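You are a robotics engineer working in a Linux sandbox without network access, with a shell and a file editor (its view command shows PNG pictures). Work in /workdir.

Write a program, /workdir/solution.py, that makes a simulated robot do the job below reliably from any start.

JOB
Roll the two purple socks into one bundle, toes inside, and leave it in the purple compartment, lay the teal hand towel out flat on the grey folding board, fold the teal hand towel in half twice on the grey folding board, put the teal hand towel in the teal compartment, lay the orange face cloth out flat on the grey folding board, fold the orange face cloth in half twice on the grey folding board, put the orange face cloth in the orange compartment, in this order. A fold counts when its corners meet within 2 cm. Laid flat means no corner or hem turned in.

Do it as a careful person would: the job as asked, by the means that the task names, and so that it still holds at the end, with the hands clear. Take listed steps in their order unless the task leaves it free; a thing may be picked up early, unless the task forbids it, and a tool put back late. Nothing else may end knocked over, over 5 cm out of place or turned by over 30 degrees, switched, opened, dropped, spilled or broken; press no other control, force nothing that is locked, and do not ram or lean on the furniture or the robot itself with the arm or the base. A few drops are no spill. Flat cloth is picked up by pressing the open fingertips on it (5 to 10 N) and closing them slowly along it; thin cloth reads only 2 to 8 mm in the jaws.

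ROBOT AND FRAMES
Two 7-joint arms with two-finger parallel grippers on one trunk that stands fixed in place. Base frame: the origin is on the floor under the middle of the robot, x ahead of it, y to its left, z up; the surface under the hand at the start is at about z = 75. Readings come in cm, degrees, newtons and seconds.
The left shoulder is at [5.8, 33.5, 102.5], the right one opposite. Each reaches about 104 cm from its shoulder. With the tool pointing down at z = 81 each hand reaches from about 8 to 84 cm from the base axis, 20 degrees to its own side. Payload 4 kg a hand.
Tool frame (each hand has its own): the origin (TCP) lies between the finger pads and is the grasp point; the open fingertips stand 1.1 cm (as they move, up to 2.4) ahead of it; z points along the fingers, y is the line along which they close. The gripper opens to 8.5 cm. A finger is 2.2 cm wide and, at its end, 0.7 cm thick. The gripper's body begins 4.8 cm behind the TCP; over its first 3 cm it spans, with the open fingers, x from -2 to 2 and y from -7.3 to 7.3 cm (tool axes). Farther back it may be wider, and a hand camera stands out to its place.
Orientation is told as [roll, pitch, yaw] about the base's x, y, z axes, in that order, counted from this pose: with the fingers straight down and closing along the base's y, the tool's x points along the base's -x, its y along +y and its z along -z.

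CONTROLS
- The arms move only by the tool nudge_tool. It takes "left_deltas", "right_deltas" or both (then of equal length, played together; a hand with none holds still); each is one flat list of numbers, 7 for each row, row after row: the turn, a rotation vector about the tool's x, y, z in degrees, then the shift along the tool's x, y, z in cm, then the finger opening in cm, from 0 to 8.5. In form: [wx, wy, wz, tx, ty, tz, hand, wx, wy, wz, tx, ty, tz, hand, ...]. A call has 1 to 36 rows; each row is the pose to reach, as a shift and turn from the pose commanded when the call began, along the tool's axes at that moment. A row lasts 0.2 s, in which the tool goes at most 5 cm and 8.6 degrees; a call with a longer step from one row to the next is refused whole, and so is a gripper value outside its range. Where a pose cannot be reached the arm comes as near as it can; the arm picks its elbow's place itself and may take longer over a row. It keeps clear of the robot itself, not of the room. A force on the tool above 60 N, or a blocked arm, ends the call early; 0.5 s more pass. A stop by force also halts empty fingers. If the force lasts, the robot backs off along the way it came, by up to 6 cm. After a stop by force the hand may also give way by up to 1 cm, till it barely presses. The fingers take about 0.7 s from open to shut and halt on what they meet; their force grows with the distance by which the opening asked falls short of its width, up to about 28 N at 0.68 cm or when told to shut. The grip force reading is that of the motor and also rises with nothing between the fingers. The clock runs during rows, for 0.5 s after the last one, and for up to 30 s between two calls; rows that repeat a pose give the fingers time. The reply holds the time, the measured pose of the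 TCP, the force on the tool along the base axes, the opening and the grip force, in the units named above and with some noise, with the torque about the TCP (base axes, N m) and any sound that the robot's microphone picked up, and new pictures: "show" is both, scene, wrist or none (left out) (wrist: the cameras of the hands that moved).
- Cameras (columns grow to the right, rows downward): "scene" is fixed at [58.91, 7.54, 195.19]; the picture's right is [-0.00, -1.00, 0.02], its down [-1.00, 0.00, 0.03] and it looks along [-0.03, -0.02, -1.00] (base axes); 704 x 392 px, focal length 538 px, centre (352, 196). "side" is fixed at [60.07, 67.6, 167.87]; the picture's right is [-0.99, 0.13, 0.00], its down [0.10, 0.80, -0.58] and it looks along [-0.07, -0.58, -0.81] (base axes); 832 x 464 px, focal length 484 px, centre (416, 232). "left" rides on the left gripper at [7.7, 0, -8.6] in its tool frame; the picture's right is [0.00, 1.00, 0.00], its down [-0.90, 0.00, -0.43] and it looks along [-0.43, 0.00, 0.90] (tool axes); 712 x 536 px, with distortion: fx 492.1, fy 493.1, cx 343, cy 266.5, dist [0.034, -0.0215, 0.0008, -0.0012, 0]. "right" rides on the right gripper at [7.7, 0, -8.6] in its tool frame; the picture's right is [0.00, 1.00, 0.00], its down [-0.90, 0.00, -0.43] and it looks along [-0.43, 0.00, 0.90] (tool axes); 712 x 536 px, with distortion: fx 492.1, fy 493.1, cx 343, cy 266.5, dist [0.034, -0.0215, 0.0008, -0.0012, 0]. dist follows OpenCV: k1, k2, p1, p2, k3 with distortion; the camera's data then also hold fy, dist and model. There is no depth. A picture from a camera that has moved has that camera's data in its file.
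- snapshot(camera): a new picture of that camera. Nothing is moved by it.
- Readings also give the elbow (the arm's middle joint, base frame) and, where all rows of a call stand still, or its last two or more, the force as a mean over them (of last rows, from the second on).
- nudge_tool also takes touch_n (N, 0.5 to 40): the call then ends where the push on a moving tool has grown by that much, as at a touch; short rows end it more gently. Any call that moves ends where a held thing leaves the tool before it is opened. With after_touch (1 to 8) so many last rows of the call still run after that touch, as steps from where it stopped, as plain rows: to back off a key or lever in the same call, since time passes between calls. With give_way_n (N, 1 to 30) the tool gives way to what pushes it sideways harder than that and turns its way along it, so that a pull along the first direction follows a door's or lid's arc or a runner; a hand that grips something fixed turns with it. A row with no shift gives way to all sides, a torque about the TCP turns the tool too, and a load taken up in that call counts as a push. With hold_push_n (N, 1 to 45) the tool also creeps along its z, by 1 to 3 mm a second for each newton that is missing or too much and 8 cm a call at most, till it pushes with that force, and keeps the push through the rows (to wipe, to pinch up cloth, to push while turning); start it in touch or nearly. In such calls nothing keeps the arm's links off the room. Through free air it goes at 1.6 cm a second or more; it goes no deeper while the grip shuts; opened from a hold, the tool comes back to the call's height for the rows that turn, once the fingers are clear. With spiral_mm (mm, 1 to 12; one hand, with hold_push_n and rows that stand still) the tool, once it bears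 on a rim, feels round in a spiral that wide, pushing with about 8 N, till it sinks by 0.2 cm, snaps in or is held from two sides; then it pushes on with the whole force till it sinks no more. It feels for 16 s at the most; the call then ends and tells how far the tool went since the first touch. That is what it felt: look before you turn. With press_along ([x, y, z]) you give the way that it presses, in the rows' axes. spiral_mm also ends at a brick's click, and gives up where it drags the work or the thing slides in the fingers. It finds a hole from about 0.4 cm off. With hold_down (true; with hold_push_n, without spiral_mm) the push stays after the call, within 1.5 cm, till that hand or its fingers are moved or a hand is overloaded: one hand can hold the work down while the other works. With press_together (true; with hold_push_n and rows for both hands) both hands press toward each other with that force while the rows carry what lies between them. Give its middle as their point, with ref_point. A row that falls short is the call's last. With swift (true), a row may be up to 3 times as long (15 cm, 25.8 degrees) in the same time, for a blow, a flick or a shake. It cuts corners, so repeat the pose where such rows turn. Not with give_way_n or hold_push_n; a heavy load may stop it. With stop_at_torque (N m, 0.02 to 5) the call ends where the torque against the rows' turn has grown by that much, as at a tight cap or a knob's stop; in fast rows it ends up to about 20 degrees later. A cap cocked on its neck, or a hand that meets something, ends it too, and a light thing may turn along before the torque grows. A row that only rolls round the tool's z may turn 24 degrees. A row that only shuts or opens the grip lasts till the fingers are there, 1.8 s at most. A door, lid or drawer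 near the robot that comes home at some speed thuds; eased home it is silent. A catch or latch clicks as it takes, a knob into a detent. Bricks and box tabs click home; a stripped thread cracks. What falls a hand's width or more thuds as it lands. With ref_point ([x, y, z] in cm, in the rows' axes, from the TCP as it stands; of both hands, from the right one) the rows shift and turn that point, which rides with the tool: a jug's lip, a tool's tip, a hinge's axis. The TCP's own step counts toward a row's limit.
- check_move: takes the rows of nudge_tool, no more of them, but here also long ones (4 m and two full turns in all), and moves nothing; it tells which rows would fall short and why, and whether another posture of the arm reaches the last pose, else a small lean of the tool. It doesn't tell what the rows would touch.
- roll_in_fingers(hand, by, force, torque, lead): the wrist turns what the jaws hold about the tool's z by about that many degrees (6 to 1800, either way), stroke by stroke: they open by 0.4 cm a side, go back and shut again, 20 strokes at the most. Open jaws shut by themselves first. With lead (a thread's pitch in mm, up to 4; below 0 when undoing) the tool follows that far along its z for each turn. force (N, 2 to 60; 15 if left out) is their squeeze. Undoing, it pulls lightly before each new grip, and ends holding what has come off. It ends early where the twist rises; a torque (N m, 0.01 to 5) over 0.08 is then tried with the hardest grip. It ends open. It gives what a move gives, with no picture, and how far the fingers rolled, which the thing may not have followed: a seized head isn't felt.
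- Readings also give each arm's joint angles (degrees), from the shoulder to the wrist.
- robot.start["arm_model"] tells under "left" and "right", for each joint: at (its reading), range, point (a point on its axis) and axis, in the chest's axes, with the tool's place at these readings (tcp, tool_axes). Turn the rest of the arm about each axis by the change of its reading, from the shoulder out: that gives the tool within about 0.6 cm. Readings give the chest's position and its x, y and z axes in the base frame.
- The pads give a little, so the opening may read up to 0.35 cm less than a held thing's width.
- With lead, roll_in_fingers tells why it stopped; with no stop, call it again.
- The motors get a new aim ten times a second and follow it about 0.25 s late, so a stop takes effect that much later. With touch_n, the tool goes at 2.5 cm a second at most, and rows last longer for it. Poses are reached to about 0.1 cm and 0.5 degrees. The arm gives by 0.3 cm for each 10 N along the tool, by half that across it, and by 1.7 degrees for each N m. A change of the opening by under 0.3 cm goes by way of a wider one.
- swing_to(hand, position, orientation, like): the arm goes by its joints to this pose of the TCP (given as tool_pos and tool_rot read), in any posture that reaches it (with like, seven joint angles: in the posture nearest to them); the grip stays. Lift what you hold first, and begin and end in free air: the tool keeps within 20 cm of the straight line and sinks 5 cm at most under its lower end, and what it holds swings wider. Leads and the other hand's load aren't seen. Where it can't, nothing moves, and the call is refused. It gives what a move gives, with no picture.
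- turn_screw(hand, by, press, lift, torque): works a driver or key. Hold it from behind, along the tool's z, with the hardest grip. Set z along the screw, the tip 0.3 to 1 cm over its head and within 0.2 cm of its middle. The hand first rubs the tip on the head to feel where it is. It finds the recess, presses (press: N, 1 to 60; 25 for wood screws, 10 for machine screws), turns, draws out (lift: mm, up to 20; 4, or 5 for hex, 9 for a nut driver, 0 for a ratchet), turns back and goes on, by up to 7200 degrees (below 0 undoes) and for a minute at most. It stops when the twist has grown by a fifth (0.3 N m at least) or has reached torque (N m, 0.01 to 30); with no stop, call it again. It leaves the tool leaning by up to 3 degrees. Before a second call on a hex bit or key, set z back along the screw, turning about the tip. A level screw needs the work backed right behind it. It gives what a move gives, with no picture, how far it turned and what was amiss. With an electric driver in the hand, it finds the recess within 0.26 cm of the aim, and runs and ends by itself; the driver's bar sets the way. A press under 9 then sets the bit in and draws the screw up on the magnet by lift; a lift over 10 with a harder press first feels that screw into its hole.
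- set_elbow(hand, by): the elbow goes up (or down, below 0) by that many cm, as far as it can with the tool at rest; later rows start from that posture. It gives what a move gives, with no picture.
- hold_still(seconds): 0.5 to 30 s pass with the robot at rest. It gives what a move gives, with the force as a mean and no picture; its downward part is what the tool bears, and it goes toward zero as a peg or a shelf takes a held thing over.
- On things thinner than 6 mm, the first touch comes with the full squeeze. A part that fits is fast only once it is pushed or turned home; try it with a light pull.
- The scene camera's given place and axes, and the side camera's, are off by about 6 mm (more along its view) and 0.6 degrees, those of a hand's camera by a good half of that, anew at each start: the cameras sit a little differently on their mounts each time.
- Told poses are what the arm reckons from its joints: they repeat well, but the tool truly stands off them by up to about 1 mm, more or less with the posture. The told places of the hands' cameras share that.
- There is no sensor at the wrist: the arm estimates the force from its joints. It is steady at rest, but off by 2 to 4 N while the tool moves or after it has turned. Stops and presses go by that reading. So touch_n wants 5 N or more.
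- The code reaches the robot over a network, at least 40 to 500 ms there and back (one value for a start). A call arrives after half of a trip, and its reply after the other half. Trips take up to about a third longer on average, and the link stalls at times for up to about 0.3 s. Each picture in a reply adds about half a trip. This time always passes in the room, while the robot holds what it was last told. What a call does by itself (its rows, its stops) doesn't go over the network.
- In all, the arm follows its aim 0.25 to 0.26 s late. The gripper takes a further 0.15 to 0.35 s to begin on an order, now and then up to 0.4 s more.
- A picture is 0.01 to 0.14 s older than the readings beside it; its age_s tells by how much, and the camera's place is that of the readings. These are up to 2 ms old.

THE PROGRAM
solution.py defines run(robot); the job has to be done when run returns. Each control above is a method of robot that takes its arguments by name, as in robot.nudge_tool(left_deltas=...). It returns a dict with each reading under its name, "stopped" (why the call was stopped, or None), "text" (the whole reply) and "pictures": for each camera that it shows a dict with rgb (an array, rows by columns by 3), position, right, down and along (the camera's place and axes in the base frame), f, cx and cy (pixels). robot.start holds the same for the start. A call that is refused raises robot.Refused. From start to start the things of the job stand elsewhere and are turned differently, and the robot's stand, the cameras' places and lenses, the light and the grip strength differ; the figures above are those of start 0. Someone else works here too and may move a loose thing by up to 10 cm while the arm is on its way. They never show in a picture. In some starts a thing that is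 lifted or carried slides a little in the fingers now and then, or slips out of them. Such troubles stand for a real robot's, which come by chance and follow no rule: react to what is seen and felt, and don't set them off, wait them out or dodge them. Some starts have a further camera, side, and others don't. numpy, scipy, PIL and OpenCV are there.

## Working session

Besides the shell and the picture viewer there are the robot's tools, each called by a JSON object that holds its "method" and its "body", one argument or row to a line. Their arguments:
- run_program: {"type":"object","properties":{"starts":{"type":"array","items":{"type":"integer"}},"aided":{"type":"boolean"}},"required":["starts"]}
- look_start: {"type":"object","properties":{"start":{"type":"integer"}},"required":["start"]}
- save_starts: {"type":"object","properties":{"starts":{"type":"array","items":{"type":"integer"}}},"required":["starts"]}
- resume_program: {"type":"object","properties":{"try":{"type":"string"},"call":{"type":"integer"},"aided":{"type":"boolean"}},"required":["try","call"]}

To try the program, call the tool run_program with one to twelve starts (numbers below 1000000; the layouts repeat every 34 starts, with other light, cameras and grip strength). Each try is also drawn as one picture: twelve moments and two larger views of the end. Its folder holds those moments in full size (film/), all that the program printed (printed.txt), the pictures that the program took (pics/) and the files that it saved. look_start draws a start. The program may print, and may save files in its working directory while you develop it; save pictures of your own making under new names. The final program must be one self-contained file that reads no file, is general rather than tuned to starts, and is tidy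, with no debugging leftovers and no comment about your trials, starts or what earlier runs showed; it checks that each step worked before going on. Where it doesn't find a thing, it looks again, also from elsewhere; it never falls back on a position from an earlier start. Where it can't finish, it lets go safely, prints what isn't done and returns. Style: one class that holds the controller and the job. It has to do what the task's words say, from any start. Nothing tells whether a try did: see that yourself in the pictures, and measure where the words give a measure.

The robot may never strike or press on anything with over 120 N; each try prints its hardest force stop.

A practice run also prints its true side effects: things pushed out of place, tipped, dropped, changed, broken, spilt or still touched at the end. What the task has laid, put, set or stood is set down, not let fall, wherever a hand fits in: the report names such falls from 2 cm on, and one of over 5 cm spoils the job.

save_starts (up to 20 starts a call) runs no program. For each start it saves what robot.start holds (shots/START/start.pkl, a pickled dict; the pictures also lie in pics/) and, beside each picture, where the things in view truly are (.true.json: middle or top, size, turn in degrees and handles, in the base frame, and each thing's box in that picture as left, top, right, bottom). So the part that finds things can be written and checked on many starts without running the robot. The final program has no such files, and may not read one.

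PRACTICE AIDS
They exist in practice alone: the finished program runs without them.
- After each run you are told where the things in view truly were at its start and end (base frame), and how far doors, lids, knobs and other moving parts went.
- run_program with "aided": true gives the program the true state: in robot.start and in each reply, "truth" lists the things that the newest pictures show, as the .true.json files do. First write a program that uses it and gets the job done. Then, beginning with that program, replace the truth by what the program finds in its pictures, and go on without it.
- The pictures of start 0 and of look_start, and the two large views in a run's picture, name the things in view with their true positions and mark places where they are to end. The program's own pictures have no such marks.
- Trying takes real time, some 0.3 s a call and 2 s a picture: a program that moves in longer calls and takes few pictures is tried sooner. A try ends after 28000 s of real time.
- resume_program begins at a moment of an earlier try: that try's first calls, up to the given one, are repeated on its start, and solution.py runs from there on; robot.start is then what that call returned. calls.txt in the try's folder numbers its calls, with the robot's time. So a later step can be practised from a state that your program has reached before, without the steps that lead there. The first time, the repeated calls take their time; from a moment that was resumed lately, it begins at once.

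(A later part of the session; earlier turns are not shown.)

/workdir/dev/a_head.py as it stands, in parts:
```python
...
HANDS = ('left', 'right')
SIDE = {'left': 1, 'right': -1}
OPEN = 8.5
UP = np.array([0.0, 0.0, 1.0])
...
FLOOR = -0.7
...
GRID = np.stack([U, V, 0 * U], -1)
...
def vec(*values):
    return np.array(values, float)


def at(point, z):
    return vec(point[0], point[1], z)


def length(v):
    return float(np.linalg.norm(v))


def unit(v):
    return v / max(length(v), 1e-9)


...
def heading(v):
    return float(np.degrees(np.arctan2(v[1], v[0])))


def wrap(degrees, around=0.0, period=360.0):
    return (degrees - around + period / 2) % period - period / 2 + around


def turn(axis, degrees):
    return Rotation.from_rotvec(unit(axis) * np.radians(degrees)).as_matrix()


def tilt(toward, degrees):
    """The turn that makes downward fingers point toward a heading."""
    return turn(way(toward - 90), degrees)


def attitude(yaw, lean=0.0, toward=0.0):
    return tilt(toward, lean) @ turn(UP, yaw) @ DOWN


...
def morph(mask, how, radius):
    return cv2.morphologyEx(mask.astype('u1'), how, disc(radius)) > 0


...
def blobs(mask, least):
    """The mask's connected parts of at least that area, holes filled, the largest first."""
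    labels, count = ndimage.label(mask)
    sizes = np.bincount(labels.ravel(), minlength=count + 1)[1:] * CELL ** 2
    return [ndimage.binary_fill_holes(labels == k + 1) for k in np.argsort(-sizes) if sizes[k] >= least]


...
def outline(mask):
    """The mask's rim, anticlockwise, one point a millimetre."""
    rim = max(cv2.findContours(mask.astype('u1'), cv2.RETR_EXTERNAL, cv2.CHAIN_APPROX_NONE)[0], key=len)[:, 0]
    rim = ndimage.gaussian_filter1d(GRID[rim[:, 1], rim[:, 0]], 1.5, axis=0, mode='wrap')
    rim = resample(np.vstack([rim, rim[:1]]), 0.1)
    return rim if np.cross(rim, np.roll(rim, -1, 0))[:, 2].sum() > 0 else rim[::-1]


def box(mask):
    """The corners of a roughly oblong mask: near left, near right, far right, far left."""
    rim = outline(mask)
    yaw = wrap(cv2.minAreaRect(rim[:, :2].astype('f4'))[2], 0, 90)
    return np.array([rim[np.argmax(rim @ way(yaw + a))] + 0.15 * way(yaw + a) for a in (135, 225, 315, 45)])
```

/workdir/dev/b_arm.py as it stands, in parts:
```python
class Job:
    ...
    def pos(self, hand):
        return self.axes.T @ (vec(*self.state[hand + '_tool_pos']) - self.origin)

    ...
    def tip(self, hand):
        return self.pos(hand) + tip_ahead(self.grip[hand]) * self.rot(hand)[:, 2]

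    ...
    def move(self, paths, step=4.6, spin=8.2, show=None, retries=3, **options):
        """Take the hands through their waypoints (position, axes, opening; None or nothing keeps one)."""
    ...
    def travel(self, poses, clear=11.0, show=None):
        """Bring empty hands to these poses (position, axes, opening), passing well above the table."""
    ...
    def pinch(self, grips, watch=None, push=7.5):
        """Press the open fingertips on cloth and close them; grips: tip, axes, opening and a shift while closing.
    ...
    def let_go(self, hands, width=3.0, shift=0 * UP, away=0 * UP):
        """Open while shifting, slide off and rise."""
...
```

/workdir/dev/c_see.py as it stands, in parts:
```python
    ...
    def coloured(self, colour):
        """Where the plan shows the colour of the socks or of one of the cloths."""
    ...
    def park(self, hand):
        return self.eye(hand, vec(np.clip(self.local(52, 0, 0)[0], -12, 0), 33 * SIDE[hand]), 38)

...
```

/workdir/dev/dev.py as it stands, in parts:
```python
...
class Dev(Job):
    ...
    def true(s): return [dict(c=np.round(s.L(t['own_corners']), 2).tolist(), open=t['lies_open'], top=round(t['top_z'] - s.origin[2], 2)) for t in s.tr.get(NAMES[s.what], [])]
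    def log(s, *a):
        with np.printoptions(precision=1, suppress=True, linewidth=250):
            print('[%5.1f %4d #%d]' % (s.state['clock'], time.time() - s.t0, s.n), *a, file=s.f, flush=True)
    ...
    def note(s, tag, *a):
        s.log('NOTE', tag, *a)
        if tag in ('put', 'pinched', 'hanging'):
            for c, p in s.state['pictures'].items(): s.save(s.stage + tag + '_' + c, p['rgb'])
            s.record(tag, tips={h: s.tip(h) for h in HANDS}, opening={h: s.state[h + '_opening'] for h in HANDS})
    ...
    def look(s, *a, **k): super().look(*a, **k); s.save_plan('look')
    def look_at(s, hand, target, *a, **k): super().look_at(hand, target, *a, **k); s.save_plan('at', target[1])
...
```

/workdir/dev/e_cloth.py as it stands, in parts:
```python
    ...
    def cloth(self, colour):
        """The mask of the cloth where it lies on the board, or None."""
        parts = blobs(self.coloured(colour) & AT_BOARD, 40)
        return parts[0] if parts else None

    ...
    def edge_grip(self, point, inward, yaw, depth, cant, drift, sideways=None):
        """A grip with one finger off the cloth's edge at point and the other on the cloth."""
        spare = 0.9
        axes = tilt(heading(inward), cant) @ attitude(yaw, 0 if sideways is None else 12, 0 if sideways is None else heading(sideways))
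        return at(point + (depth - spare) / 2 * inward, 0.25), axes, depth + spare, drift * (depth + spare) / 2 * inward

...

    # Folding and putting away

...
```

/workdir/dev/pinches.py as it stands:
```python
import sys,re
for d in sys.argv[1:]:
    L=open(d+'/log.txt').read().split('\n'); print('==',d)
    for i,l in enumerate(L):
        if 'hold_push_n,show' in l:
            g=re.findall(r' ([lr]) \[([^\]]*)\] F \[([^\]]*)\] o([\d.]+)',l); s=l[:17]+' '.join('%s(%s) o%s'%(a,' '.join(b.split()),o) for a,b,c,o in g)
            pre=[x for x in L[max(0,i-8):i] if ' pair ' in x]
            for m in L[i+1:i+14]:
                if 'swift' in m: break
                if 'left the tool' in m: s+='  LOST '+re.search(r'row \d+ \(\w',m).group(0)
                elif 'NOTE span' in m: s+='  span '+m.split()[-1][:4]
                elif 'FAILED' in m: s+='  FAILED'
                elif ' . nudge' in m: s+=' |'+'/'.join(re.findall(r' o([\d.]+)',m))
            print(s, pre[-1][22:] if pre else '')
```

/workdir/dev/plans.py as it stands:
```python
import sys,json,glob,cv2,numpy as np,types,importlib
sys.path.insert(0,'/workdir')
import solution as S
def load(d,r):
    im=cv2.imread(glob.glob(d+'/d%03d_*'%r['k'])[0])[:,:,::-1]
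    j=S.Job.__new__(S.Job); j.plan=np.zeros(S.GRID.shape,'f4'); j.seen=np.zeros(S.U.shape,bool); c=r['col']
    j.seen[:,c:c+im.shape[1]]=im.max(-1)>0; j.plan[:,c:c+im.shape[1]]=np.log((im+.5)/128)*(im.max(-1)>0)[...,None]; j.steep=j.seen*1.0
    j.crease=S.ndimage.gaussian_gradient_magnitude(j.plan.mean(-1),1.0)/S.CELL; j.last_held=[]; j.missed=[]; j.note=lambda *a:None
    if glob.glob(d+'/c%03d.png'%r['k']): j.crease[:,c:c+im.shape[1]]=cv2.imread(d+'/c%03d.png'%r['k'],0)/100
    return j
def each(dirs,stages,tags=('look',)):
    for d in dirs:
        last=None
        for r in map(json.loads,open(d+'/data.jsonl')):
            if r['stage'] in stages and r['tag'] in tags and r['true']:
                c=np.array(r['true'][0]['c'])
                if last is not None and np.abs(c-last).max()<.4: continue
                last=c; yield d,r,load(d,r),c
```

View /workdir/pics/m.jpg

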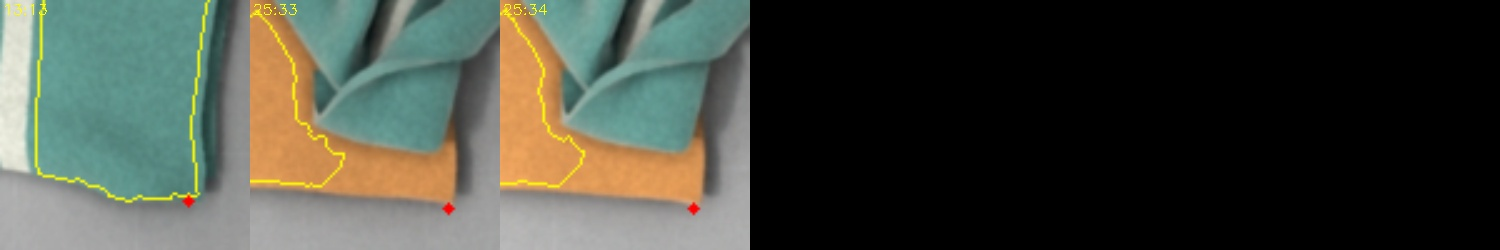

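```bash
cd /workdir/dev; python sheet2.py 320 5 ../runs/008_start20:teal ../runs/008_start17:teal ../runs/008_start15 ../runs/008_start19:orange; python pinches.py ../runs/008_start20 ../runs/008_start17 ../runs/008_start15 ../runs/008_start19 | sed 's/pair d.*//' | awk '/==/{n=0} {n++; if (n<22) print}' | cut -c1-150
```

```text
== ../runs/008_start20
[ 48.4  119 #16] l(0.1 9.9 2.6) o0.24 r(7. -10.1 2.7) o0.40 |5.04/5.00 
[ 74.2  234 #22] l(0.2 28.9 2.) o0.64 
[107.2  349 #30] l(-2.4 14.8 3.) o1.40 r(4.5 -16.5 3.) o0.68 |1.12/0.40 |1.08/0.40 |1.08/0.40  span 35.4 |1.04/0.40 |3.64/3.60 
[134.5  473 #39] l(-4.5 19.2 2.7) o0.40 r(-7.3 -17.6 2.9) o0.60 |0.40/0.36 |0.40/0.36 |0.40/0.36  span 36.9 |0.44/0.32 |3.64/3.64 
[160.6  571 #48] l(-11.7 15.2 2.8) o0.60 r(-13.8 -17.7 2.8) o0.32 |0.52/0.32 |0.48/0.28 |0.48/0.28  span 35.0 |0.48/0.24 |3.56/3.64 
[188.7  648 #57] l(-11.8 16.3 2.8) o0.84 r(-12. -18. 2.7) o0.32 |0.80/0.28 |0.76/0.28 |0.76/0.28  span 34.3 |0.80/0.28 |3.60/3.56 
[214.2  772 #66] l(1.5 20.5 2.7) o0.44 r(6. -16.2 2.9) o0.48 |0.32/0.48 |0.24/0.48 |0.24/0.48  span 36.8 |0.24/0.48 |3.64/3.60 
[239.3  876 #75] l(8.1 18.5 2.8) o0.32 r(6.2 -19.2 2.7) o0.44 |0.32/0.32 |3.60/3.64 
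[271.9  993 #87] l(-11.7 -17.6 2.9) o0.60 |0.48 |2.96 
[305.9 1138 #99] r(-8.9 3.7 3.4) o1.68 |1.48 |1.48 |2.88 
[346.7 1306 #110]l(-4.7 29.3 2.) o0.80 
[372.9 1439 #117]l(1.1 15. 3.1) o0.80 r(-0.5 -3. 3.) o1.08 |0.68/1.04 |0.64/0.80 |0.64/0.80  span 18.7 |0.68/0.72 |3.56/3.64  
[407.1 1652 #126]l(-11.7 10.3 3.3) o0.88 r(-15.5 -7.7 3.1) o0.76 |0.88/0.64 |0.84/0.64 |0.84/0.64  span 19.1 |0.84/0.68 |3.64/3.60  
[440.6 1821 #135]l(-11.5 12. 3.3) o0.68 r(-2.8 -2.4 2.9) o0.64 |0.32/0.60 |0.28/0.60 |0.28/0.60  span 22.0 |0.28/0.60 |3.60/3.60  
[474.7 1960 #145]r(-1.9 -2.1 2.9) o0.72  
[504.6 2118 #152]l(0.3 1.9 3.2) o1.12 r(-1.7 -13.8 3.) o0.88 |1.04/0.76 |0.80/0.72 |0.80/0.72  span 14.8 |0.80/0.68 |3.60/3.56  
[530.1 2233 #161]l(-3.6 9.5 2.8) o2.76 r(-13.3 -6.2 3.1) o2.96  LOST row 7 (r |0.72/0.80 |0.64/0.76 |0.56/0.72 |0.56/0.72  span 22.0 |0.56/0.76 |3.56/
[534.2 2253 #162]l(-3.7 9.7 2.8) o0.72 r(-13.1 -6.3 3.2) o0.80 |0.64/0.76 |0.56/0.72 |0.56/0.72  span 22.0 |0.56/0.76 |3.56/3.56  
[560.1 2353 #171]l(-13.8 12. 2.5) o3.48 r(-15.3 -12.3 2.8) o1.84  LOST row 7 (l |0.52/0.80 |0.52/0.72 |0.48/0.68 |0.48/0.64  span 29.2 |0.48/0.64 |3.5
[568.6 2392 #172]l(-13.7 12. 2.6) o0.52 r(-15. -12.4 2.8) o0.80 |0.52/0.72 |0.48/0.68 |0.48/0.64  span 29.2 |0.48/0.64 |3.56/3.64  
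== ../runs/008_start17
[ 48.4  143 #16] l(0.2 9.8 2.7) o0.23 r(7.2 -9.8 2.6) o0.59 |5.00/5.00 
[ 73.4  240 #22] l(3. 30.5 2.) o0.72 
[102.9  333 #30] l(-2.9 18.1 3.) o0.79 r(-4.2 -13.2 2.8) o0.79 |0.72/0.59 |0.72/0.59 |0.72/0.59  span 32.7 |0.72/0.68 |3.64/3.56 
[135.9  424 #42] l(4.5 -14.8 2.8) o0.00 r(-12.4 -15.7 3.1) o0.56  FAILED |0.00/0.56 |4.55/4.52 
[164.6  547 #50] l(-12.7 14.3 3.1) o0.85 r(-11.7 -15.8 2.7) o0.85 |0.79/0.79 |0.79/0.79 |0.79/0.79  span 31.9 |0.85/0.79 |3.64/3.60 
[188.7  635 #59] l(1.5 14. 2.9) o0.65 r(2.4 -18. 3.) o0.32 |0.52/0.32 |0.52/0.32 |0.52/0.32  span 33.0 |0.52/0.32 |3.64/3.60 
[211.7  739 #68] l(-16.3 18.7 2.8) o0.52 r(-13.9 -16.5 2.8) o0.43 |0.49/0.40 |0.43/0.36 |0.29/0.36  span 36.5 |0.29/0.40 |3.56/3.60 
[235.3  845 #77] l(8.5 17.6 2.7) o0.32 r(8.6 -19.6 2.8) o0.36 |0.32/0.36 |3.64/3.64 
[264.5  947 #89] l(-10.3 -18. 2.9) o1.24 |1.15 |3.56 
[284.2 1038 #96] r(-8.6 1.7 3.5) o0.65 |0.49 |0.49 |2.75 
[318.0 1185 #107]l(-1.8 31. 2.) o0.72 
[346.9 1368 #114]l(-2.5 13.6 3.1) o0.88 r(-7.6 -2.1 3.) o0.49 |0.85/0.23 |0.79/0.23 |0.79/0.23  span 16.9 |0.79/0.23 |3.60/3.64  
[381.3 1524 #126]l(3.6 0.8 3.2) o0.40 r(-14.3 -6.2 2.8) o0.43 |0.40/0.40 |0.36/0.36 |0.36/0.36  span 21.2 |0.36/0.29 |3.56/3.60  
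[410.4 1657 #137]l(6.7 13.2 2.9) o0.59 r(9.1 -7.2 3.6) o0.00  FAILED |0.59/0.00 |4.48/4.48  
[425.6 1719 #143]l(-14.3 11.3 2.9) o0.43 r(-11.3 -10. 3.1) o0.65 |0.36/0.43 |0.36/0.43 |0.36/0.43  span 20.9 |0.40/0.43 |3.60/3.64  
[448.5 1828 #152]l(8.3 11.6 2.8) o0.72 r(7.7 -9.3 3.9) o0.68 |0.36/0.68 |0.36/0.59  LOST row 8 (r |0.36/0.59 |0.36/0.59  span 20.1 |0.32/0.59 |3.64/3.
[480.9 1971 #165]l(6.3 12.1 3.) o0.40 r(-15.3 10.1 2.8) o0.43 |0.40/0.43 |0.40/0.43 |0.40/0.43  span 20.4 |0.40/0.43 |3.60/3.64  
[505.1 2095 #174]l(6.1 11.8 2.9) o0.23 r(7.9 -8.7 3.7) o0.56 |0.23/0.56 |0.23/0.52 |0.23/0.52  span 20.6 |0.29/0.68 |3.64/3.56  
[538.9 2247 #186]l(7.7 9.1 2.8) o0.65  
[566.8 2358 #193]l(-3.4 14.1 2.7) o0.76 r(-6.7 -3.3 4.5) o0.85 |0.72/0.79 |0.72/0.79 |0.72/0.79  span 17.8 |0.68/0.72 |3.60/3.64  
== ../runs/008_start15
[ 62.2  125 #17] l(0.1 10. 2.7) o0.19 r(7.1 -9.9 2.7) o0.24 |5.04/4.99 
[ 82.3  200 #23] l(-0.2 27.7 2.) o0.43 
[113.8  312 #31] l(-0.9 15.2 3.5) o0.79 r(-0.8 -12.6 3.1) o0.65 |0.77/0.36 |0.77/0.36 |0.77/0.36  span 29.0 |0.77/0.41 |3.55/3.60 
[146.3  432 #40] l(0.4 13.5 2.9) o0.72 r(-1.8 -16.4 2.9) o0.60 |0.67/0.55 |0.67/0.53 |0.67/0.53  span 34.1 |0.67/0.55 |3.60/3.55 
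[172.2  536 #49] l(0.3 18.5 2.9) o0.36 r(2.4 -18.1 2.8) o0.48 |0.31/0.48 |0.31/0.48 |0.31/0.48  span 36.8 |0.41/0.48 |3.60/3.55 
[196.3  606 #58] l(8.1 17.6 2.7) o0.79 r(6.4 -19.3 2.8) o0.41 |0.79/0.41 |3.60/3.60 
[226.6  714 #70] l(-10.9 -18.2 3.2) o0.84 |0.48 |2.95 
[260.9  856 #82] r(-8.1 1.8 3.3) o1.15 |1.13 |1.08 |2.81 
[295.1 1028 #91] l(-5.1 28.2 2.) o0.77 
[323.9 1180 #98] l(-3. 14.2 3.2) o0.72 r(1.8 -0.8 3.) o0.77 |0.72/0.55 |0.67/0.55 |0.67/0.55  span 14.8 |0.72/0.41 |3.60/3.60 
[357.3 1349 #107]l(-1.7 8. 2.9) o0.72 r(-12.8 -9.1 3.) o0.79 |0.67/0.72 |0.65/0.48 |0.65/0.43  span 28.0 |0.67/0.43 |3.55/3.65  
[391.2 1522 #116]l(-13.7 10. 2.8) o0.65 r(-4.7 -4.6 3.2) o0.72 |0.60/0.67 |0.55/0.60 |0.55/0.60  span 16.0 |0.48/0.60 |3.60/3.60  
[424.1 1665 #126]l(-14.6 -11.4 2.8) o0.00  FAILED |4.49  
[442.6 1721 #132]l(-13.7 -10.8 3.1) o0.72  
[477.2 1907 #139]l(0.8 14.9 3.) o1.15 r(-6.6 0.3 2.7) o0.72 |1.08/0.72 |1.08/0.72 |1.03/0.72  span 15.1 |1.13/0.72 |3.65/3.60  
[501.9 2044 #148]l(-14.4 5.8 3.2) o2.45 r(-13.9 -11.2 2.7) o1.39  LOST row 9 (r |0.79/0.72 |0.72/0.72 |0.72/0.65 |0.72/0.65  span 16.9 |0.67/0.60 |3.6
[504.6 2064 #149]l(-14.6 5.6 3.1) o0.79 r(-13.7 -11.2 2.7) o0.72 |0.72/0.72 |0.72/0.65 |0.72/0.65  span 16.9 |0.67/0.60 |3.60/3.60  
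[529.2 2183 #158]l(-16.5 5.9 3.) o0.65 r(-14.9 -13.4 2.8) o0.43 |0.55/0.41 |0.55/0.41 |0.55/0.36  span 19.5 |0.60/0.36 |3.60/3.65  
[554.7 2247 #167]l(5.4 11.2 2.8) o0.43 r(8.3 -9.9 3.) o0.31 |0.36/0.29 |0.36/0.29 |0.36/0.29  span 20.7 |0.36/0.29 |3.65/3.60  
[579.6 2310 #176]l(7.9 7.3 2.9) o0.24 r(6.7 -14.5 2.8) o0.24 |0.24/0.24 |3.65/3.65 
== ../runs/008_start19
[ 58.1  123 #17] l(0.1 9.9 2.6) o0.29 r(6.9 -9.9 2.7) o0.36 |5.00/5.04 
[ 85.8  222 #23] l(-0.5 30.4 2.) o0.65 
[113.5  315 #31] l(-3.1 16.6 3.) o0.65 r(1.8 -15.8 2.7) o0.68 |0.43/0.65 |0.43/0.65 |0.43/0.65  span 36.6 |0.40/0.65 |3.60/3.64 
[143.0  456 #40] l(-12.3 17.9 3.2) o0.86 r(-12.6 -16.2 3.) o0.72 |0.83/0.65 |0.83/0.61 |0.83/0.61  span 36.7 |0.79/0.43 |3.60/3.64 
[172.7  584 #49] l(-5.8 15.1 3.1) o0.22 r(-1.9 -10.3 2.9) o0.40 |0.22/0.40 |0.22/0.40 |0.22/0.40  span 25.7 |0.22/0.40 |3.60/3.60 
[195.4  671 #58] l(8.2 18.3 2.7) o0.29 r(3.6 -16. 2.7) o0.29 |0.25/0.29 |0.25/0.29 |0.25/0.29  span 36.1 |0.25/0.29 |3.64/3.60 
[217.8  768 #67] l(8.1 18. 2.8) o0.29 r(9.3 -18.8 2.8) o0.32 |0.25/0.29 |3.64/3.56 
[236.4  840 #74] l(-7.7 -17.8 3.2) o0.43 |0.47 |2.95 
[256.2  932 #81] r(-6.6 4.2 3.5) o1.33 |1.19 |1.19 |2.81 
[286.6 1086 #90] l(-5.5 31.1 2.) o0.61 
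[316.3 1243 #97] l(-2.1 15.2 3.1) o0.83 r(-5.7 -0.3 3.2) o0.68 |0.68/0.65 |0.68/0.65 |0.68/0.65  span 16.9 |0.65/0.68 |3.64/3.60 
[345.0 1384 #106]l(-4.8 4.3 2.8) o0.43 r(-7.6 -14.8 3.1) o0.43 |0.40/0.40 |0.40/0.40 |0.40/0.40  span 21.9 |0.40/0.43 |3.60/3.64  
[373.9 1523 #115]l(-12. 5.2 2.9) o0.79 r(0.6 -1.8 2.7) o0.00  FAILED |0.79/0.00 |4.46/4.54  
[396.3 1639 #121]l(-10.4 7.1 2.9) o0.50 r(-8.9 -14.4 3.1) o0.72 |0.50/0.43 |0.50/0.40 |0.50/0.40  span 24.9 |0.47/0.40 |3.60/3.60  
[428.3 1776 #131]l(-10.1 -16.6 2.9) o0.65  
[454.3 1907 #138]l(-4.8 18.9 3.) o0.83 r(-3.5 0.3 3.4) o0.68 |0.83/0.65 |0.83/0.65 |0.83/0.65  span 18.4 |0.79/0.61 |3.60/3.60  
[484.9 2060 #147]l(-4. 2.1 2.9) o0.50 r(-5.6 -16.6 3.2) o0.47 |0.50/0.43 |0.50/0.43 |0.47/0.43  span 18.2 |0.50/0.43 |3.60/3.64  
[506.6 2147 #156]l(4.4 6.7 2.7) o0.40 r(5.5 -14.7 2.9) o0.40 |0.32/0.29 |0.32/0.29 |0.32/0.29  span 20.9 |0.32/0.29 |3.60/3.67  
[528.9 2204 #165]l(8.9 6.2 2.7) o0.29 r(9.6 -16. 2.9) o0.43 |0.25/0.00  LOST row 3 (r |0.25/0.00 |3.64/3.60 
```

View /workdir/pics/m.jpg

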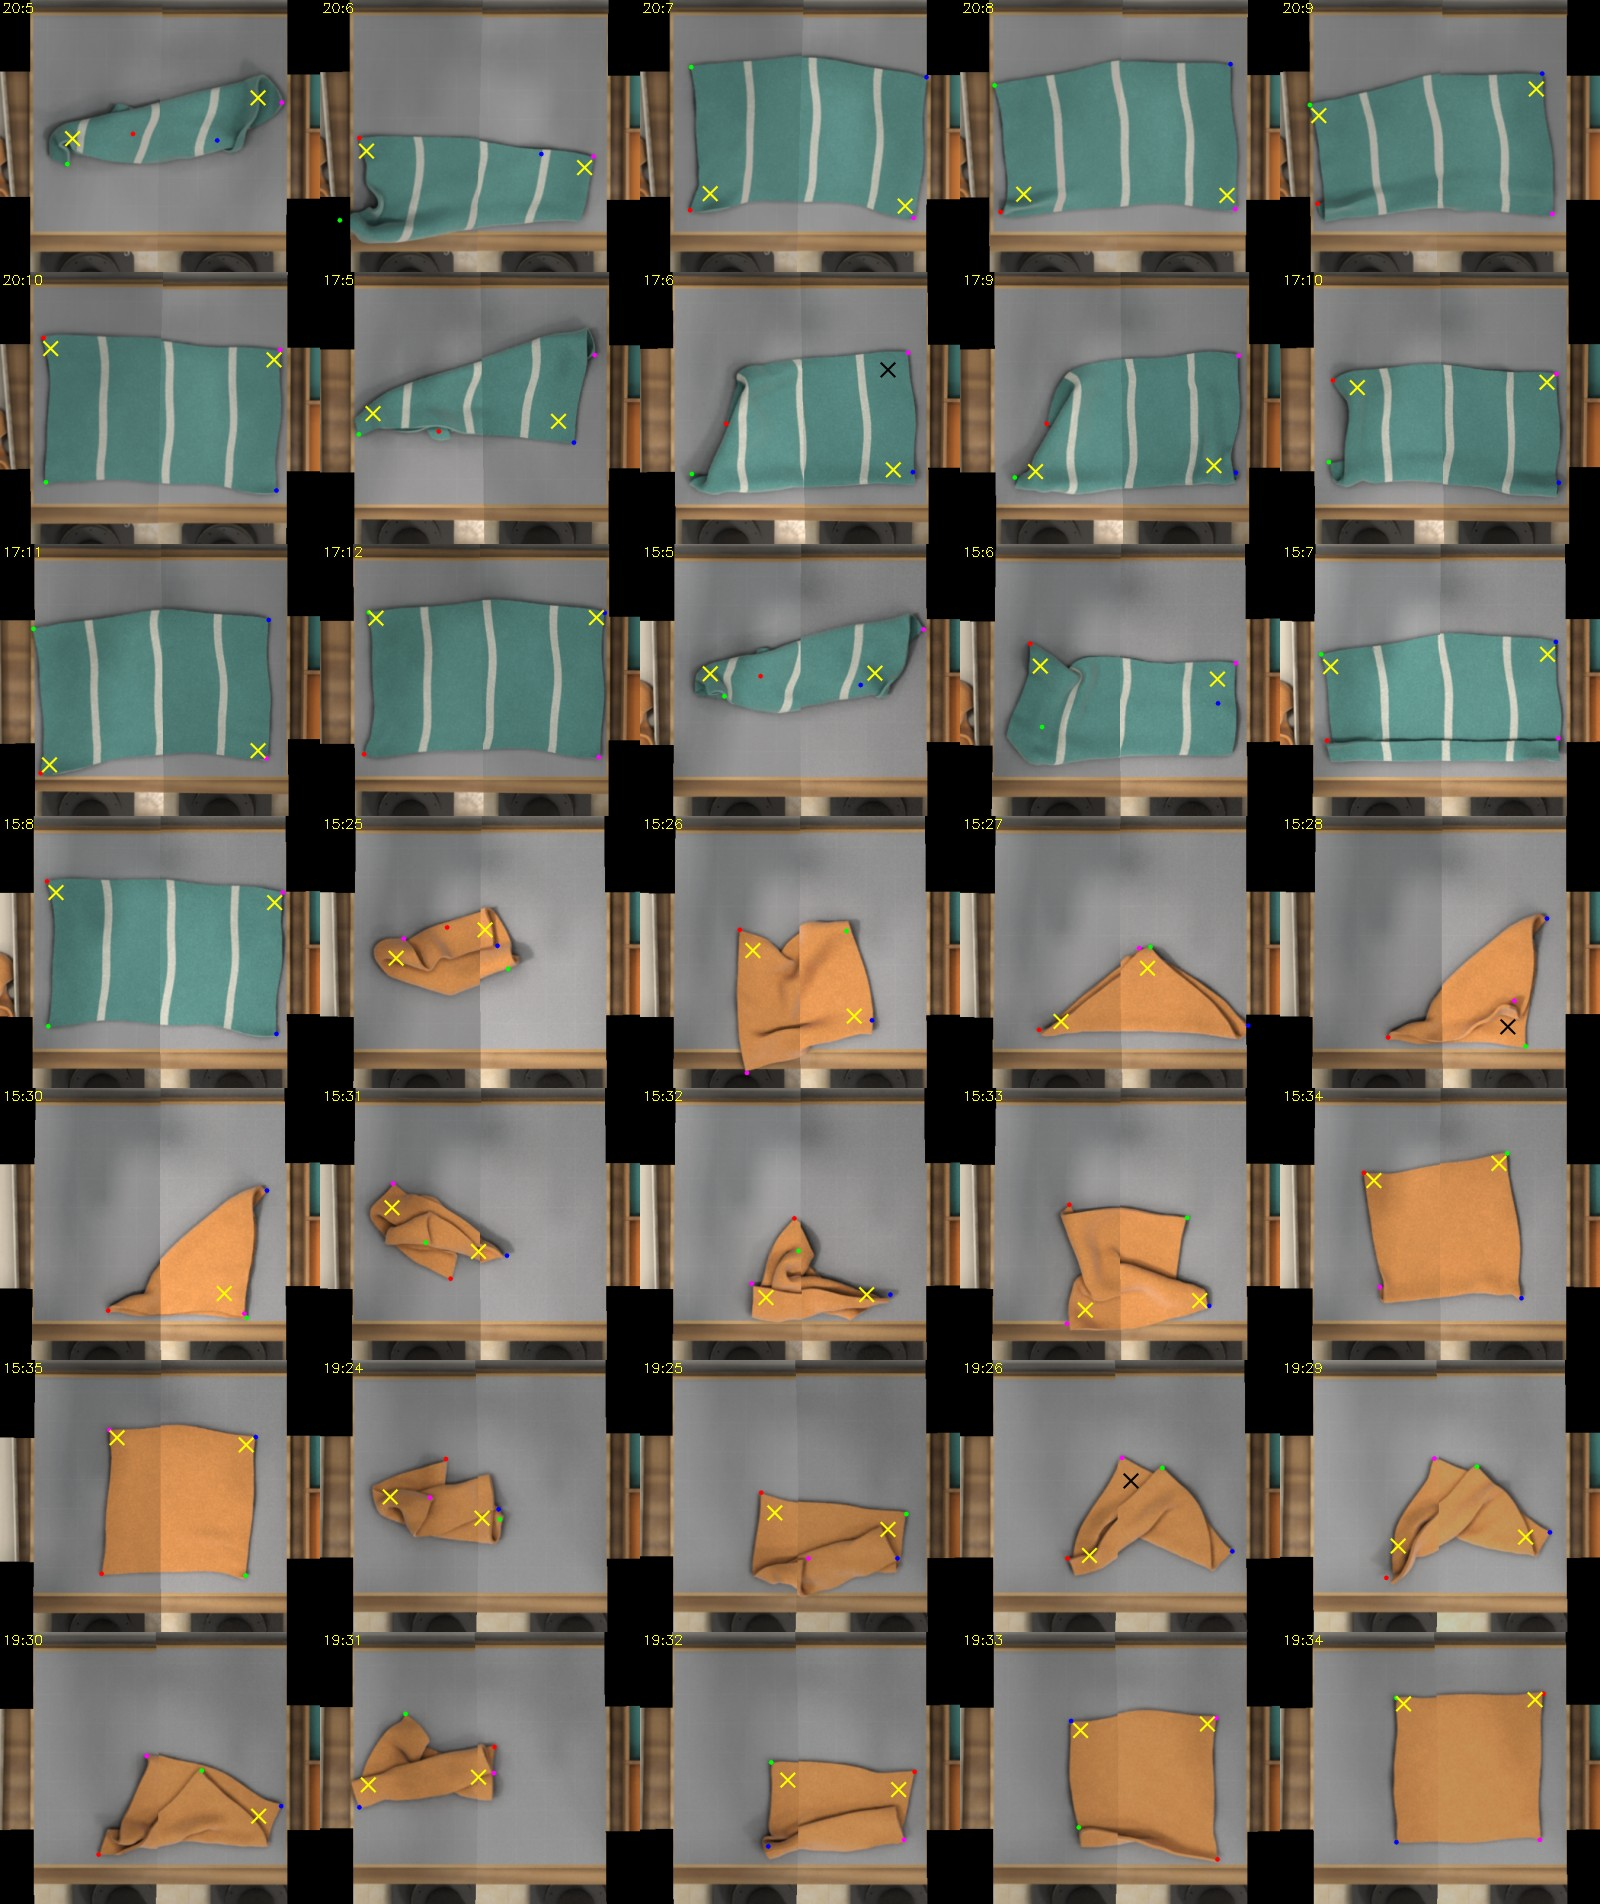

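```bash
cd /workdir/runs; for r in 003 004 005 006 007 008; do echo $r $(ls -d ${r}_* | wc -l) $(ls ${r}_*/ | grep -c flatlook) $(cat ${r}_*/log.txt | grep -c 'NOTE span') $(ls ${r}_*/data.jsonl 2>/dev/null| wc -l); done; grep -B3 -A6 'NOTE span' 007_start5/log.txt | head -30 | cut -c1-230; cat ../dev/t_corner3.py; nproc
```

```text
003 1 0 0 0
004 4 0 0 0
005 5 0 0 0
006 6 0 0 0
007 12 108 67 12
008 12 203 151 12
[111.8  389 #34]    ! stopped in row 3 (right hand): the held thing left the tool; the commanded pose is now the measured one
[114.0  399 #35]  . nudge  8 l [ 0.  16.9 32.2] F [ 1 -1  1] o0.72 j -8,55,-57,28,20,97,67 8 r [  0.1 -16.8  32. ] F [-1  2  2] o0.00 j 0,50,-4,26,-21,101,81
[117.9  413 #36]  . nudge touch_n 16 l [ 0.  24.8 32.1] F [ 0  0 -1] o0.72 j -15,56,-57,27,19,101,74 16 r [  0.1 -24.6  32. ] F [1 0 1] o0.00 j -6,51,-5,25,-21,104,87
[117.9  413 #36] NOTE span 40
[122.4  432 #37]  . nudge  19 l [-13.5  20.7   3.9] F [ 0 -1 -2] o0.72 j -21,53,-48,94,32,44,55 19 r [-13.4 -20.7   3.9] F [ 0 -2  0] o0.00 j 2,42,-2,96,-19,42,100
[124.4  439 #38]  . nudge  7 l [-15.2  20.7   9.9] F [-1 -1 -2] o3.51 j -24,46,-52,95,28,50,55 7 r [-15.2 -20.7   9.9] F [ 1 -1 -1] o3.48 j 2,34,-2,97,-18,48,97
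[126.5  444 #39]  . nudge swift,show 7 l [-4.  21.2 27.8] F [ 0  0 -1] o8.53 j -21,51,-60,52,19,85,68 7 r [ -4.1 -21.3  27.9] F [-2  1  0] o8.53 j -4,40,-2,54,-23,86,93
[126.5  445 #39] TRUE look d6 [[-1.1, 28.3, -0.5], [-19.1, 23.7, -0.9], [2.3, 22.5, 0.3], [0.7, 4.5, 0.3]] open 0.41 top 5.6
[126.5  445 #39] NOTE sides [ 5.4 25.5 16.6 25.7] 321.12000000000006 [-14.6  24.6 -18.6  21.1   0.7   4.5  10.2  18. ]
[126.5  445 #39] pair [0.8 4.7] 0.82 [-14.6  24.5] 0.86 False
--
[228.4  792 #64]    ! stopped in row 3 (right hand): the held thing left the tool; the commanded pose is now the measured one
[231.3  804 #65]  . nudge  10 l [-0.2  9.4 32. ] F [ 0  0 -1] o0.35 j 10,49,-18,28,-1,92,69 10 r [-0.1 -9.7 34.3] F [ 1 -1 -1] o0.00 j 2,49,-15,28,-16,95,75
[237.9  830 #66]  . nudge touch_n 30 l [-0.1 24.5 32. ] F [-1 -1 -1] o0.35 j -5,45,-19,37,-2,92,82 30 r [ -0.1 -24.7  34.3] F [-1 -1  1] o0.00 j -11,49,-16,27,-17,102,87
[237.9  830 #66] NOTE span 40
[242.4  847 #67]  . nudge  19 l [-13.2  20.7   4.2] F [ 3 -1  3] o0.35 j -5,44,-19,95,-2,38,83 19 r [-13.6 -20.7   3.9] F [-1  0  1] o0.00 j -4,43,-12,96,-10,40,93
[244.5  853 #68]  . nudge  7 l [-15.1  20.6   9.9] F [-1 -1 -2] o3.57 j -6,37,-20,96,-3,45,82 7 r [-15.3 -20.6   9.9] F [-1  0  1] o3.48 j -3,35,-11,96,-10,47,91
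[246.6  857 #69]  . nudge swift,show 7 l [-3.9 21.3 27.8] F [-2 -1 -2] o8.47 j -10,42,-24,53,-9,83,83 7 r [ -4.  -21.4  27.9] F [-2  1  1] o8.53 j -9,41,-15,54,-15,84,89
[246.6  858 #69] TRUE look d19 [[5.0, 24.5, 1.4], [-14.8, 25.0, -0.9], [1.5, 23.0, 0.3], [3.1, 6.0, 0.3]] open 0.32 top 5.2
[246.6  858 #69] NOTE sides [ 3.5 23.8 13.4 27. ] 300.87000000000006 [-14.3  24.5 -15.4  21.2   3.    6.   11.4  16.3]
[246.6  858 #69] pair [-14.3  24.4] 0.82 [3.1 6.2] 0.81 False
--
[262.8  925 #73]    ! stopped in row 3 (left hand): the held thing left the tool; the commanded pose is now the measured one
[265.5  934 #74]  . nudge  10 l [-0.3  9.4 32.2] F [-2  0  0] o0.00 j 12,48,-10,29,-6,92,71 10 r [ 0.1 -9.7 32.5] F [-1  0  1] o0.23 j 3,52,-17,25,-14,97,74
[272.1  952 #75]  . nudge touch_n 30 l [-0.3 24.3 32.3] F [ 1 -2 -1] o0.00 j -3,43,-12,38,-8,91,84 30 r [  0.1 -24.6  32.5] F [-1  1 -1] o0.23 j -10,52,-18,25,-14,103,85
[272.1  952 #75] NOTE span 40
[276.6  966 #76]  . nudge  19 l [-13.5  20.6   3.8] F [ 1 -1  0] o0.00 j -2,43,-13,95,-9,39,89 19 r [-13.4 -20.5   3.9] F [2 1 0] o0.23 j -5,43,-13,96,-8,39,91
[278.7  972 #77]  . nudge  7 l [-15.2  20.6   9.8] F [ 1 -1 -2] o3.48 j -1,36,-12,96,-10,46,88 7 r [-15.2 -20.5   9.9] F [-1 -1 -1] o3.51 j -6,35,-15,97,-8,46,89
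[280.8  975 #78]  . nudge swift,show 7 l [-3.9 21.2 27.9] F [ 0 -1 -1] o8.47 j -7,41,-15,53,-14,84,86 7 r [ -3.9 -21.3  27.8] F [ 0  0 -2] o8.47 j -10,41,-16,53,-14,85,88
[280.8  975 #78] TRUE look d20 [[6.2, -10.0, 0.3], [-2.9, 2.8, 0.3], [5.4, -27.0, -0.3], [-15.1, -20.5, 1.1]] open 0.35 top 5.8
from plans import *
from solution import *
T,Fa=[],[]
for d,r,job,c in each(sorted(glob.glob('/workdir/runs/007_start*')),('flat',)):
    m=job.cloth(r['what'])
    if m is None or r['true'][0]['open']>.8: continue
    im=np.clip(np.exp(job.plan)*150,0,255).astype('u1')[:,:,::-1]; rim=outline(m)
    for k in job.corners(rim):
        if k['merit']<.25: continue
        p=k['place']; dist=np.linalg.norm(c[:,:2]-p[:2],axis=1).min(); x,y=(64-p[1])*10,(24-p[0])*10
        w=k['inward']; a=np.degrees(np.arctan2(-w[0],-w[1]))
        M=cv2.getRotationMatrix2D((x,y),a-90,1.8); M[:,2]+=np.array([70-x,30-y]); o=cv2.warpAffine(im,M,(140,130),flags=cv2.INTER_CUBIC)
        cv2.putText(o,'%.1f %.1f'%(k['merit'],dist),(2,10),0,.35,(0,255,255),1); (T if dist<1.6 else Fa).append(o)
print(len(T),len(Fa)); T=T[::2][:42]; Fa=Fa[:42]
def grid(L):
    while len(L)%14: L.append(L[0]*0)
    return np.vstack([np.hstack(L[i:i+14]) for i in range(0,len(L),14)])
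cv2.imwrite('/workdir/pics/m.jpg',np.vstack([grid(T),np.zeros((20,1960,3),'u1'),grid(Fa)]),[1,90])
2cat: '003_*/log.txt': No such file or directory
cat: '004_*/log.txt': No such file or directory
```

```bash
cd /workdir/dev; cp e_cloth.py old/e_cloth_008.py; python - <<'E'
s=open('e_cloth.py').read(); i=s.index('    # Folding and putting away')
open('e_cloth.py','w').write(s[:i])
E
cat > f_fold.py <<'E'
    # Folding and putting away

    def top_corner(self, mask, corner, outward):
        """The corner of the uppermost layer, bounded by the shadows along its hems, near a corner of the outline."""
        near = mask & (np.linalg.norm(GRID - corner, axis=-1) < 11)
        crease = ndimage.gaussian_filter(self.crease, 1.0)
        plain = near & (crease < np.median(crease[near]) + 0.125)
        middle = blobs(morph(plain, cv2.MORPH_OPEN, 1.3), 5)
        if not middle:
            return corner - 5 * outward
        points = GRID[ndimage.binary_dilation(middle[0], iterations=12, mask=plain)]
        return points[np.argmax(points @ outward)] + 0.4 * outward

    def turn_over(self, grips, goals, cant, height):
        """Carry the held edges in an arc to their goals and let them lie down."""
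        paths = {}
        for h, goal in goals.items():
            start = at(self.tip(h), 0)
            course, rise = unit(goal - start), length(goal - start) / 2
            axes = tilt(heading(course), -cant) @ grips[h][1]
            paths[h] = [self.fit(h, start + f * (goal - start) + (z * rise + f * height) * UP, axes)
                        for f, z in ((0.08, 0.3), (0.3, 0.72), (0.55, 0.82), (0.8, 0.52), (0.95, 0.16), (1, 0))] + [()]
        self.move(paths, step=2.5, show='wrist')
        self.note('put')
        self.let_go(list(goals), 3.6, 1.7 * course)

    def stroke(self, strokes, z):
        """Slide the upper layers along with closed fingertips; strokes: for each hand the spot and the shift."""
        poses = {h: self.fit(h, at(spot, z), attitude(90 * SIDE[h], 12 * (len(strokes) - 1), -90 * SIDE[h])) for h, (spot, _) in strokes.items()}
        self.travel({h: (poses[h][0] + 4 * UP, poses[h][1], 0) if h in poses else self.park(h) for h in HANDS})
        self.move({h: [poses[h]] for h in poses}, step=1.5)
        self.move({h: [()] * 4 + [(self.pos(h) + shift + 0.4 * unit(shift),), (), ()] for h, (_, shift) in strokes.items()},
                  step=0.4, hold_push_n=3)
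        self.move({h: [(self.pos(h) + 1 * UP,), (self.pos(h) + 6 * UP,)] for h in poses})

    def fold_first(self, colour, flat, lead):
        """Bring the two far corners onto the near ones, shifted by lead."""
        way_of, grips, goals = self.P['first'], {}, {}
        for h, (far, near, far_other, near_other) in zip(HANDS, (flat[[3, 0, 2, 1]], flat[[2, 1, 3, 0]])):
            inward, along = unit(near - far), unit(far_other - far)
            yaw = wrap(heading(inward) - 180) + 90 * SIDE[h]
            grips[h] = self.edge_grip(far + 1.6 * along, inward, yaw, way_of['depth'], 4, way_of['drift'], along)
            goals[h] = near + lead + 1.6 * unit(near_other - near) - (way_of['depth'] - 0.7) * inward
        if not self.pinch(grips, (colour, self.coloured(colour))):
            self.let_go(HANDS)
            return False
        self.note('pinched')
        self.turn_over(grips, goals, 4, 1.0)
        return True

    def true_up_first(self, colour, flat, lead):
        """Stroke the halved cloth till its corners meet; gives its outline's corners and the two pairs of its own."""
        for strokes_left in range(3, -1, -1):
            self.look(1.0, (flat[0] + vec(2, -1.5, 0), flat[1] + vec(2, 1.5, 0)), 36)
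            mask = self.cloth(colour)
            if mask is None:
                return None
            halved, pairs, strokes = box(mask), [], {}
            for k, h in enumerate(HANDS):
                outward = vec(-1, SIDE[h], 0)
                upper = self.top_corner(mask, halved[k], unit(outward))
                lower = np.where((halved[k] - upper) * outward > 0.4, halved[k], outward * np.minimum(flat[k] * outward, halved[k] * outward))
                pairs.append((lower, upper))
                shift = lower + lead - upper
                if length(shift) > 0.75:
                    strokes[h] = upper - 3 * outward, shift
            gap = max(length(upper - lower) for lower, upper in pairs)
            self.note('first', np.array(pairs)[..., :2].ravel(), gap)
            if gap > 5:
                return None
            if not strokes or not strokes_left:
                return (halved, pairs) if gap < 1.8 else None
            self.stroke(strokes, 0.9)

    def fold_second(self, colour, halved, pairs, stay):
        """Bring one end of the halved cloth onto the other; stay is 0 where the left end stays, 1 for the right."""
        way_of, hand, other = self.P['second'], HANDS[1 - stay], HANDS[stay]
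        ends = [np.mean(pair, 0) + way_of['aside'] * unit(halved[3 - k] - halved[k]) for k, pair in enumerate(pairs)]
        inward = unit(ends[stay] - ends[1 - stay])
        start, goal = (ends[k] + ((pairs[k][0] - ends[k]) @ inward) * inward for k in (1 - stay, stay))
        yaw = wrap(heading(inward) + 90, 150 * SIDE[hand], 180)
        grips = {hand: self.edge_grip(start, inward, yaw, way_of['depth'], way_of['cant'], 1.0)}
        shown = self.coloured(colour)
        self.travel({other: self.park(other)})
        if not self.pinch(grips, (colour, shown)):
            self.let_go([hand])
            return False
        self.note('pinched')
        self.turn_over(grips, {hand: goal - (way_of['depth'] - way_of['short']) * inward}, way_of['cant'], 1.8)
        return True

    def true_up_second(self, colour, below, stay):
        """Stroke the quartered cloth till its four corners meet; gives its outline's corners and their widest gap."""
        hand = HANDS[stay]
        outward = vec(-1, SIDE[hand], 0)
        for strokes_left in range(3, -1, -1):
            self.look_at(hand, below[0] - vec(-2, 3 * SIDE[hand], 0), 1.6, 36)
            mask = self.cloth(colour)
            if mask is None:
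                return None, np.inf
            packet = box(mask)
            top = self.top_corner(mask, packet[stay], unit(outward))
            beyond = packet[stay] * outward > np.max(np.array([*below, top]) * outward, 0) + 0.3
            inner = np.where(beyond, packet[stay], outward * np.minimum(top * outward + (0, 0.8, 0), packet[stay] * outward))
            gap = max(length(a - b) for a in (*below, top, inner) for b in (top, inner, below[0]))
            shift = np.mean(below, 0) - (top + inner) / 2
            self.note('second', np.array([*below, inner, top])[:, :2].ravel(), gap, shift)
            if gap < 1.3 or gap > 6 or length(shift) < 0.4 or not strokes_left:
                return packet, gap
            self.stroke({hand: (top - 3 * outward, 1.2 * shift)}, 1.9)

    def stow_cloth(self, colour, packet, stay):
        """Take the folded cloth by its four corners together, carry it hanging and lay it in its compartment."""
        way_of, hand, other = self.P['stow'], HANDS[stay], HANDS[1 - stay]
        corner, bin_ = packet[stay], self.bins[colour]
        sides = packet[1 - stay] - corner, packet[3 - stay] - corner
        inward = unit(unit(sides[0]) + unit(sides[1]))
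        yaw = wrap(heading(inward), 150 * SIDE[hand], 180)
        spot = corner + way_of['depth'] * inward
        if not self.pinch({hand: (at(spot, 0.2), attitude(yaw), OPEN, 0 * UP)}, (colour, self.coloured(colour)), push=5):
            self.let_go([hand], OPEN)
            return False
        self.note('pinched')
        twist = wrap(heading(bin_[3] - bin_[0]) - heading(sides[1]))
        held, tail = turn(UP, twist) @ (spot - packet.mean(0)), packet[2 + stay] - spot
        spare = max(length(bin_[0] - bin_[1]) - length(sides[0]) - 6, 0) / 2
        goal, hang = bin_.mean(0) + held + spare * unit(bin_[stay] - bin_[1 - stay]), length(tail)
        lifting = [at(spot + f * tail, z * hang) for f, z in ((0.02, 0.25), (0.2, 0.6), (0.5, 0.9))] + [at(spot + 0.6 * tail, hang + 4)]
        self.move({hand: [self.fit(hand, p, attitude(yaw)) for p in lifting] + [()]}, step=2, show='both')
        self.note('hanging')
        tail = turn(UP, twist) @ tail
        laying = [at(goal + 0.75 * tail, hang + 4)] + [at(goal + f * tail, FLOOR + 0.4 + z * hang)
                                                       for f, z in ((0.75, 0.95), (0.45, 0.72), (0.22, 0.45), (0.08, 0.2), (0, 0))]
        self.move({hand: [self.fit(hand, p, attitude(yaw + twist)) for p in laying] + [()]}, step=2, show='both')
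        self.note('put')
        self.let_go([hand], 5.5)
        self.look_at(hand, goal - 0.4 * held, 0.8, 36)
        return True

E
cat > build.sh <<'E'
#!/bin/bash
cd /workdir/dev; cat a_head.py b_arm.py c_see.py d_socks.py e_cloth.py f_fold.py $( [ -f g_job.py ] && echo g_job.py ) dev.py $@ > ../solution.py
E
cat > mk_table.py <<'E'
"""table of resume points: mk_table.py dirs -> table.py"""
import sys,re,ast,json,glob,pickle,numpy as np
T={}
for d in sys.argv[1:]:
    L=open(d+'/log.txt').read()
    fit=ast.literal_eval(re.search(r'SURVEY score \S+ fit (\[[^\]]*\])',L).group(1)); m=re.search(r'BOARD ERR (\[[^\]]*\]) (\S+)',L)
    bins={c:[float(x) for x in k.split()] for c,k in re.findall(r'BIN (\w+) \[[^\]]*\] \[([^\]]*)\]',L)}
    n=int(d.split('start')[-1]); b=[t for t in json.load(open(glob.glob('/workdir/shots/%d/pics/*scene.true.json'%n)[0])) if t['name']=='grey folding board'] if 0 else None
    T[n]=dict(mount=fit[5:],err=ast.literal_eval(m.group(1)),dyaw=float(m.group(2)),bins=bins,clocks={})
    for r in map(json.loads,open(d+'/data.jsonl')):
        if r['stage']=='f1' and r['tag']=='pinched': print(d,r['what'],'flat at call',last['n'],re.search(r'\[\s*([\d.]+)\s+(\d+) #%d\]'%last['n'],L).groups()); T[n]['clocks'][float(re.search(r'\[\s*([\d.]+)\s+\d+ #%d\]'%last['n'],L).group(1))]=r['what']
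        if r['stage']=='flat': last=r
open('/workdir/dev/table.py','w').write('TABLE = %r\n'%T)
E
python mk_table.py ../runs/008_start{13,14,15,17,18,19,25,28}; head -5 ../runs/008_start25/calls.txt | cut -c1-200; sed -n 49,53p ../runs/008_start25/calls.txt | cut -c1-150; grep -h "BOARD ERR" ../runs/008_*/log.txt
```

```text
../runs/008_start13 teal flat at call 54 ('187.9', '677')
../runs/008_start13 orange flat at call 194 ('595.4', '2472')
../runs/008_start14 orange flat at call 75 ('224.0', '767')
../runs/008_start15 teal flat at call 55 ('187.6', '585')
../runs/008_start15 orange flat at call 173 ('570.9', '2292')
../runs/008_start17 teal flat at call 74 ('227.2', '813')
../runs/008_start18 orange flat at call 59 ('189.1', '618')
../runs/008_start19 teal flat at call 64 ('210.4', '741')
../runs/008_start19 orange flat at call 162 ('520.6', '2187')
../runs/008_start25 teal flat at call 54 ('160.9', '524')
../runs/008_start25 orange flat at call 123 ('367.6', '1489')
../runs/008_start28 orange flat at call 56 ('182.2', '677')
../runs/008_start28 teal flat at call 119 ('354.3', '1508')
1 4.4 s nudge_tool
2 5.8 s nudge_tool
3 8.6 s nudge_tool
4 10.1 s nudge_tool
5 12.3 s nudge_tool
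49 147.5 s nudge_tool
50 150.3 s nudge_tool
51 152.1 s nudge_tool
52 156.4 s nudge_tool
53 158.7 s nudge_tool
[ 33.7   48 #13] BOARD ERR [-0.09, -0.16, 0.05] -0.12
[ 28.8   36 #10] BOARD ERR [0.09, 0.09, 0.0] -0.27
[ 38.3   51 #13] BOARD ERR [-0.02, 0.07, 0.01] -0.2
[ 45.8   57 #11] BOARD ERR [-0.06, -0.05, -0.02] -0.0
[ 28.3   36 #10] BOARD ERR [-0.11, -0.09, 0.08] -0.01
[ 51.7   62 #13] BOARD ERR [-0.17, -0.09, 0.02] -0.1
[ 44.3   59 #11] BOARD ERR [-0.21, 0.05, 0.05] -0.24
[ 28.2   39 #10] BOARD ERR [0.18, -0.04, -0.03] -0.06
[ 44.1   49 #11] BOARD ERR [0.05, 0.01, 0.02] 0.04
[ 28.3   40 #10] BOARD ERR [-0.21, 0.12, -0.02] -0.29
[ 47.2   63 #13] BOARD ERR [-0.31, 0.1, 0.03] -0.37
[ 27.2   36 #10] BOARD ERR [0.12, -0.2, 0.07] -0.18
```

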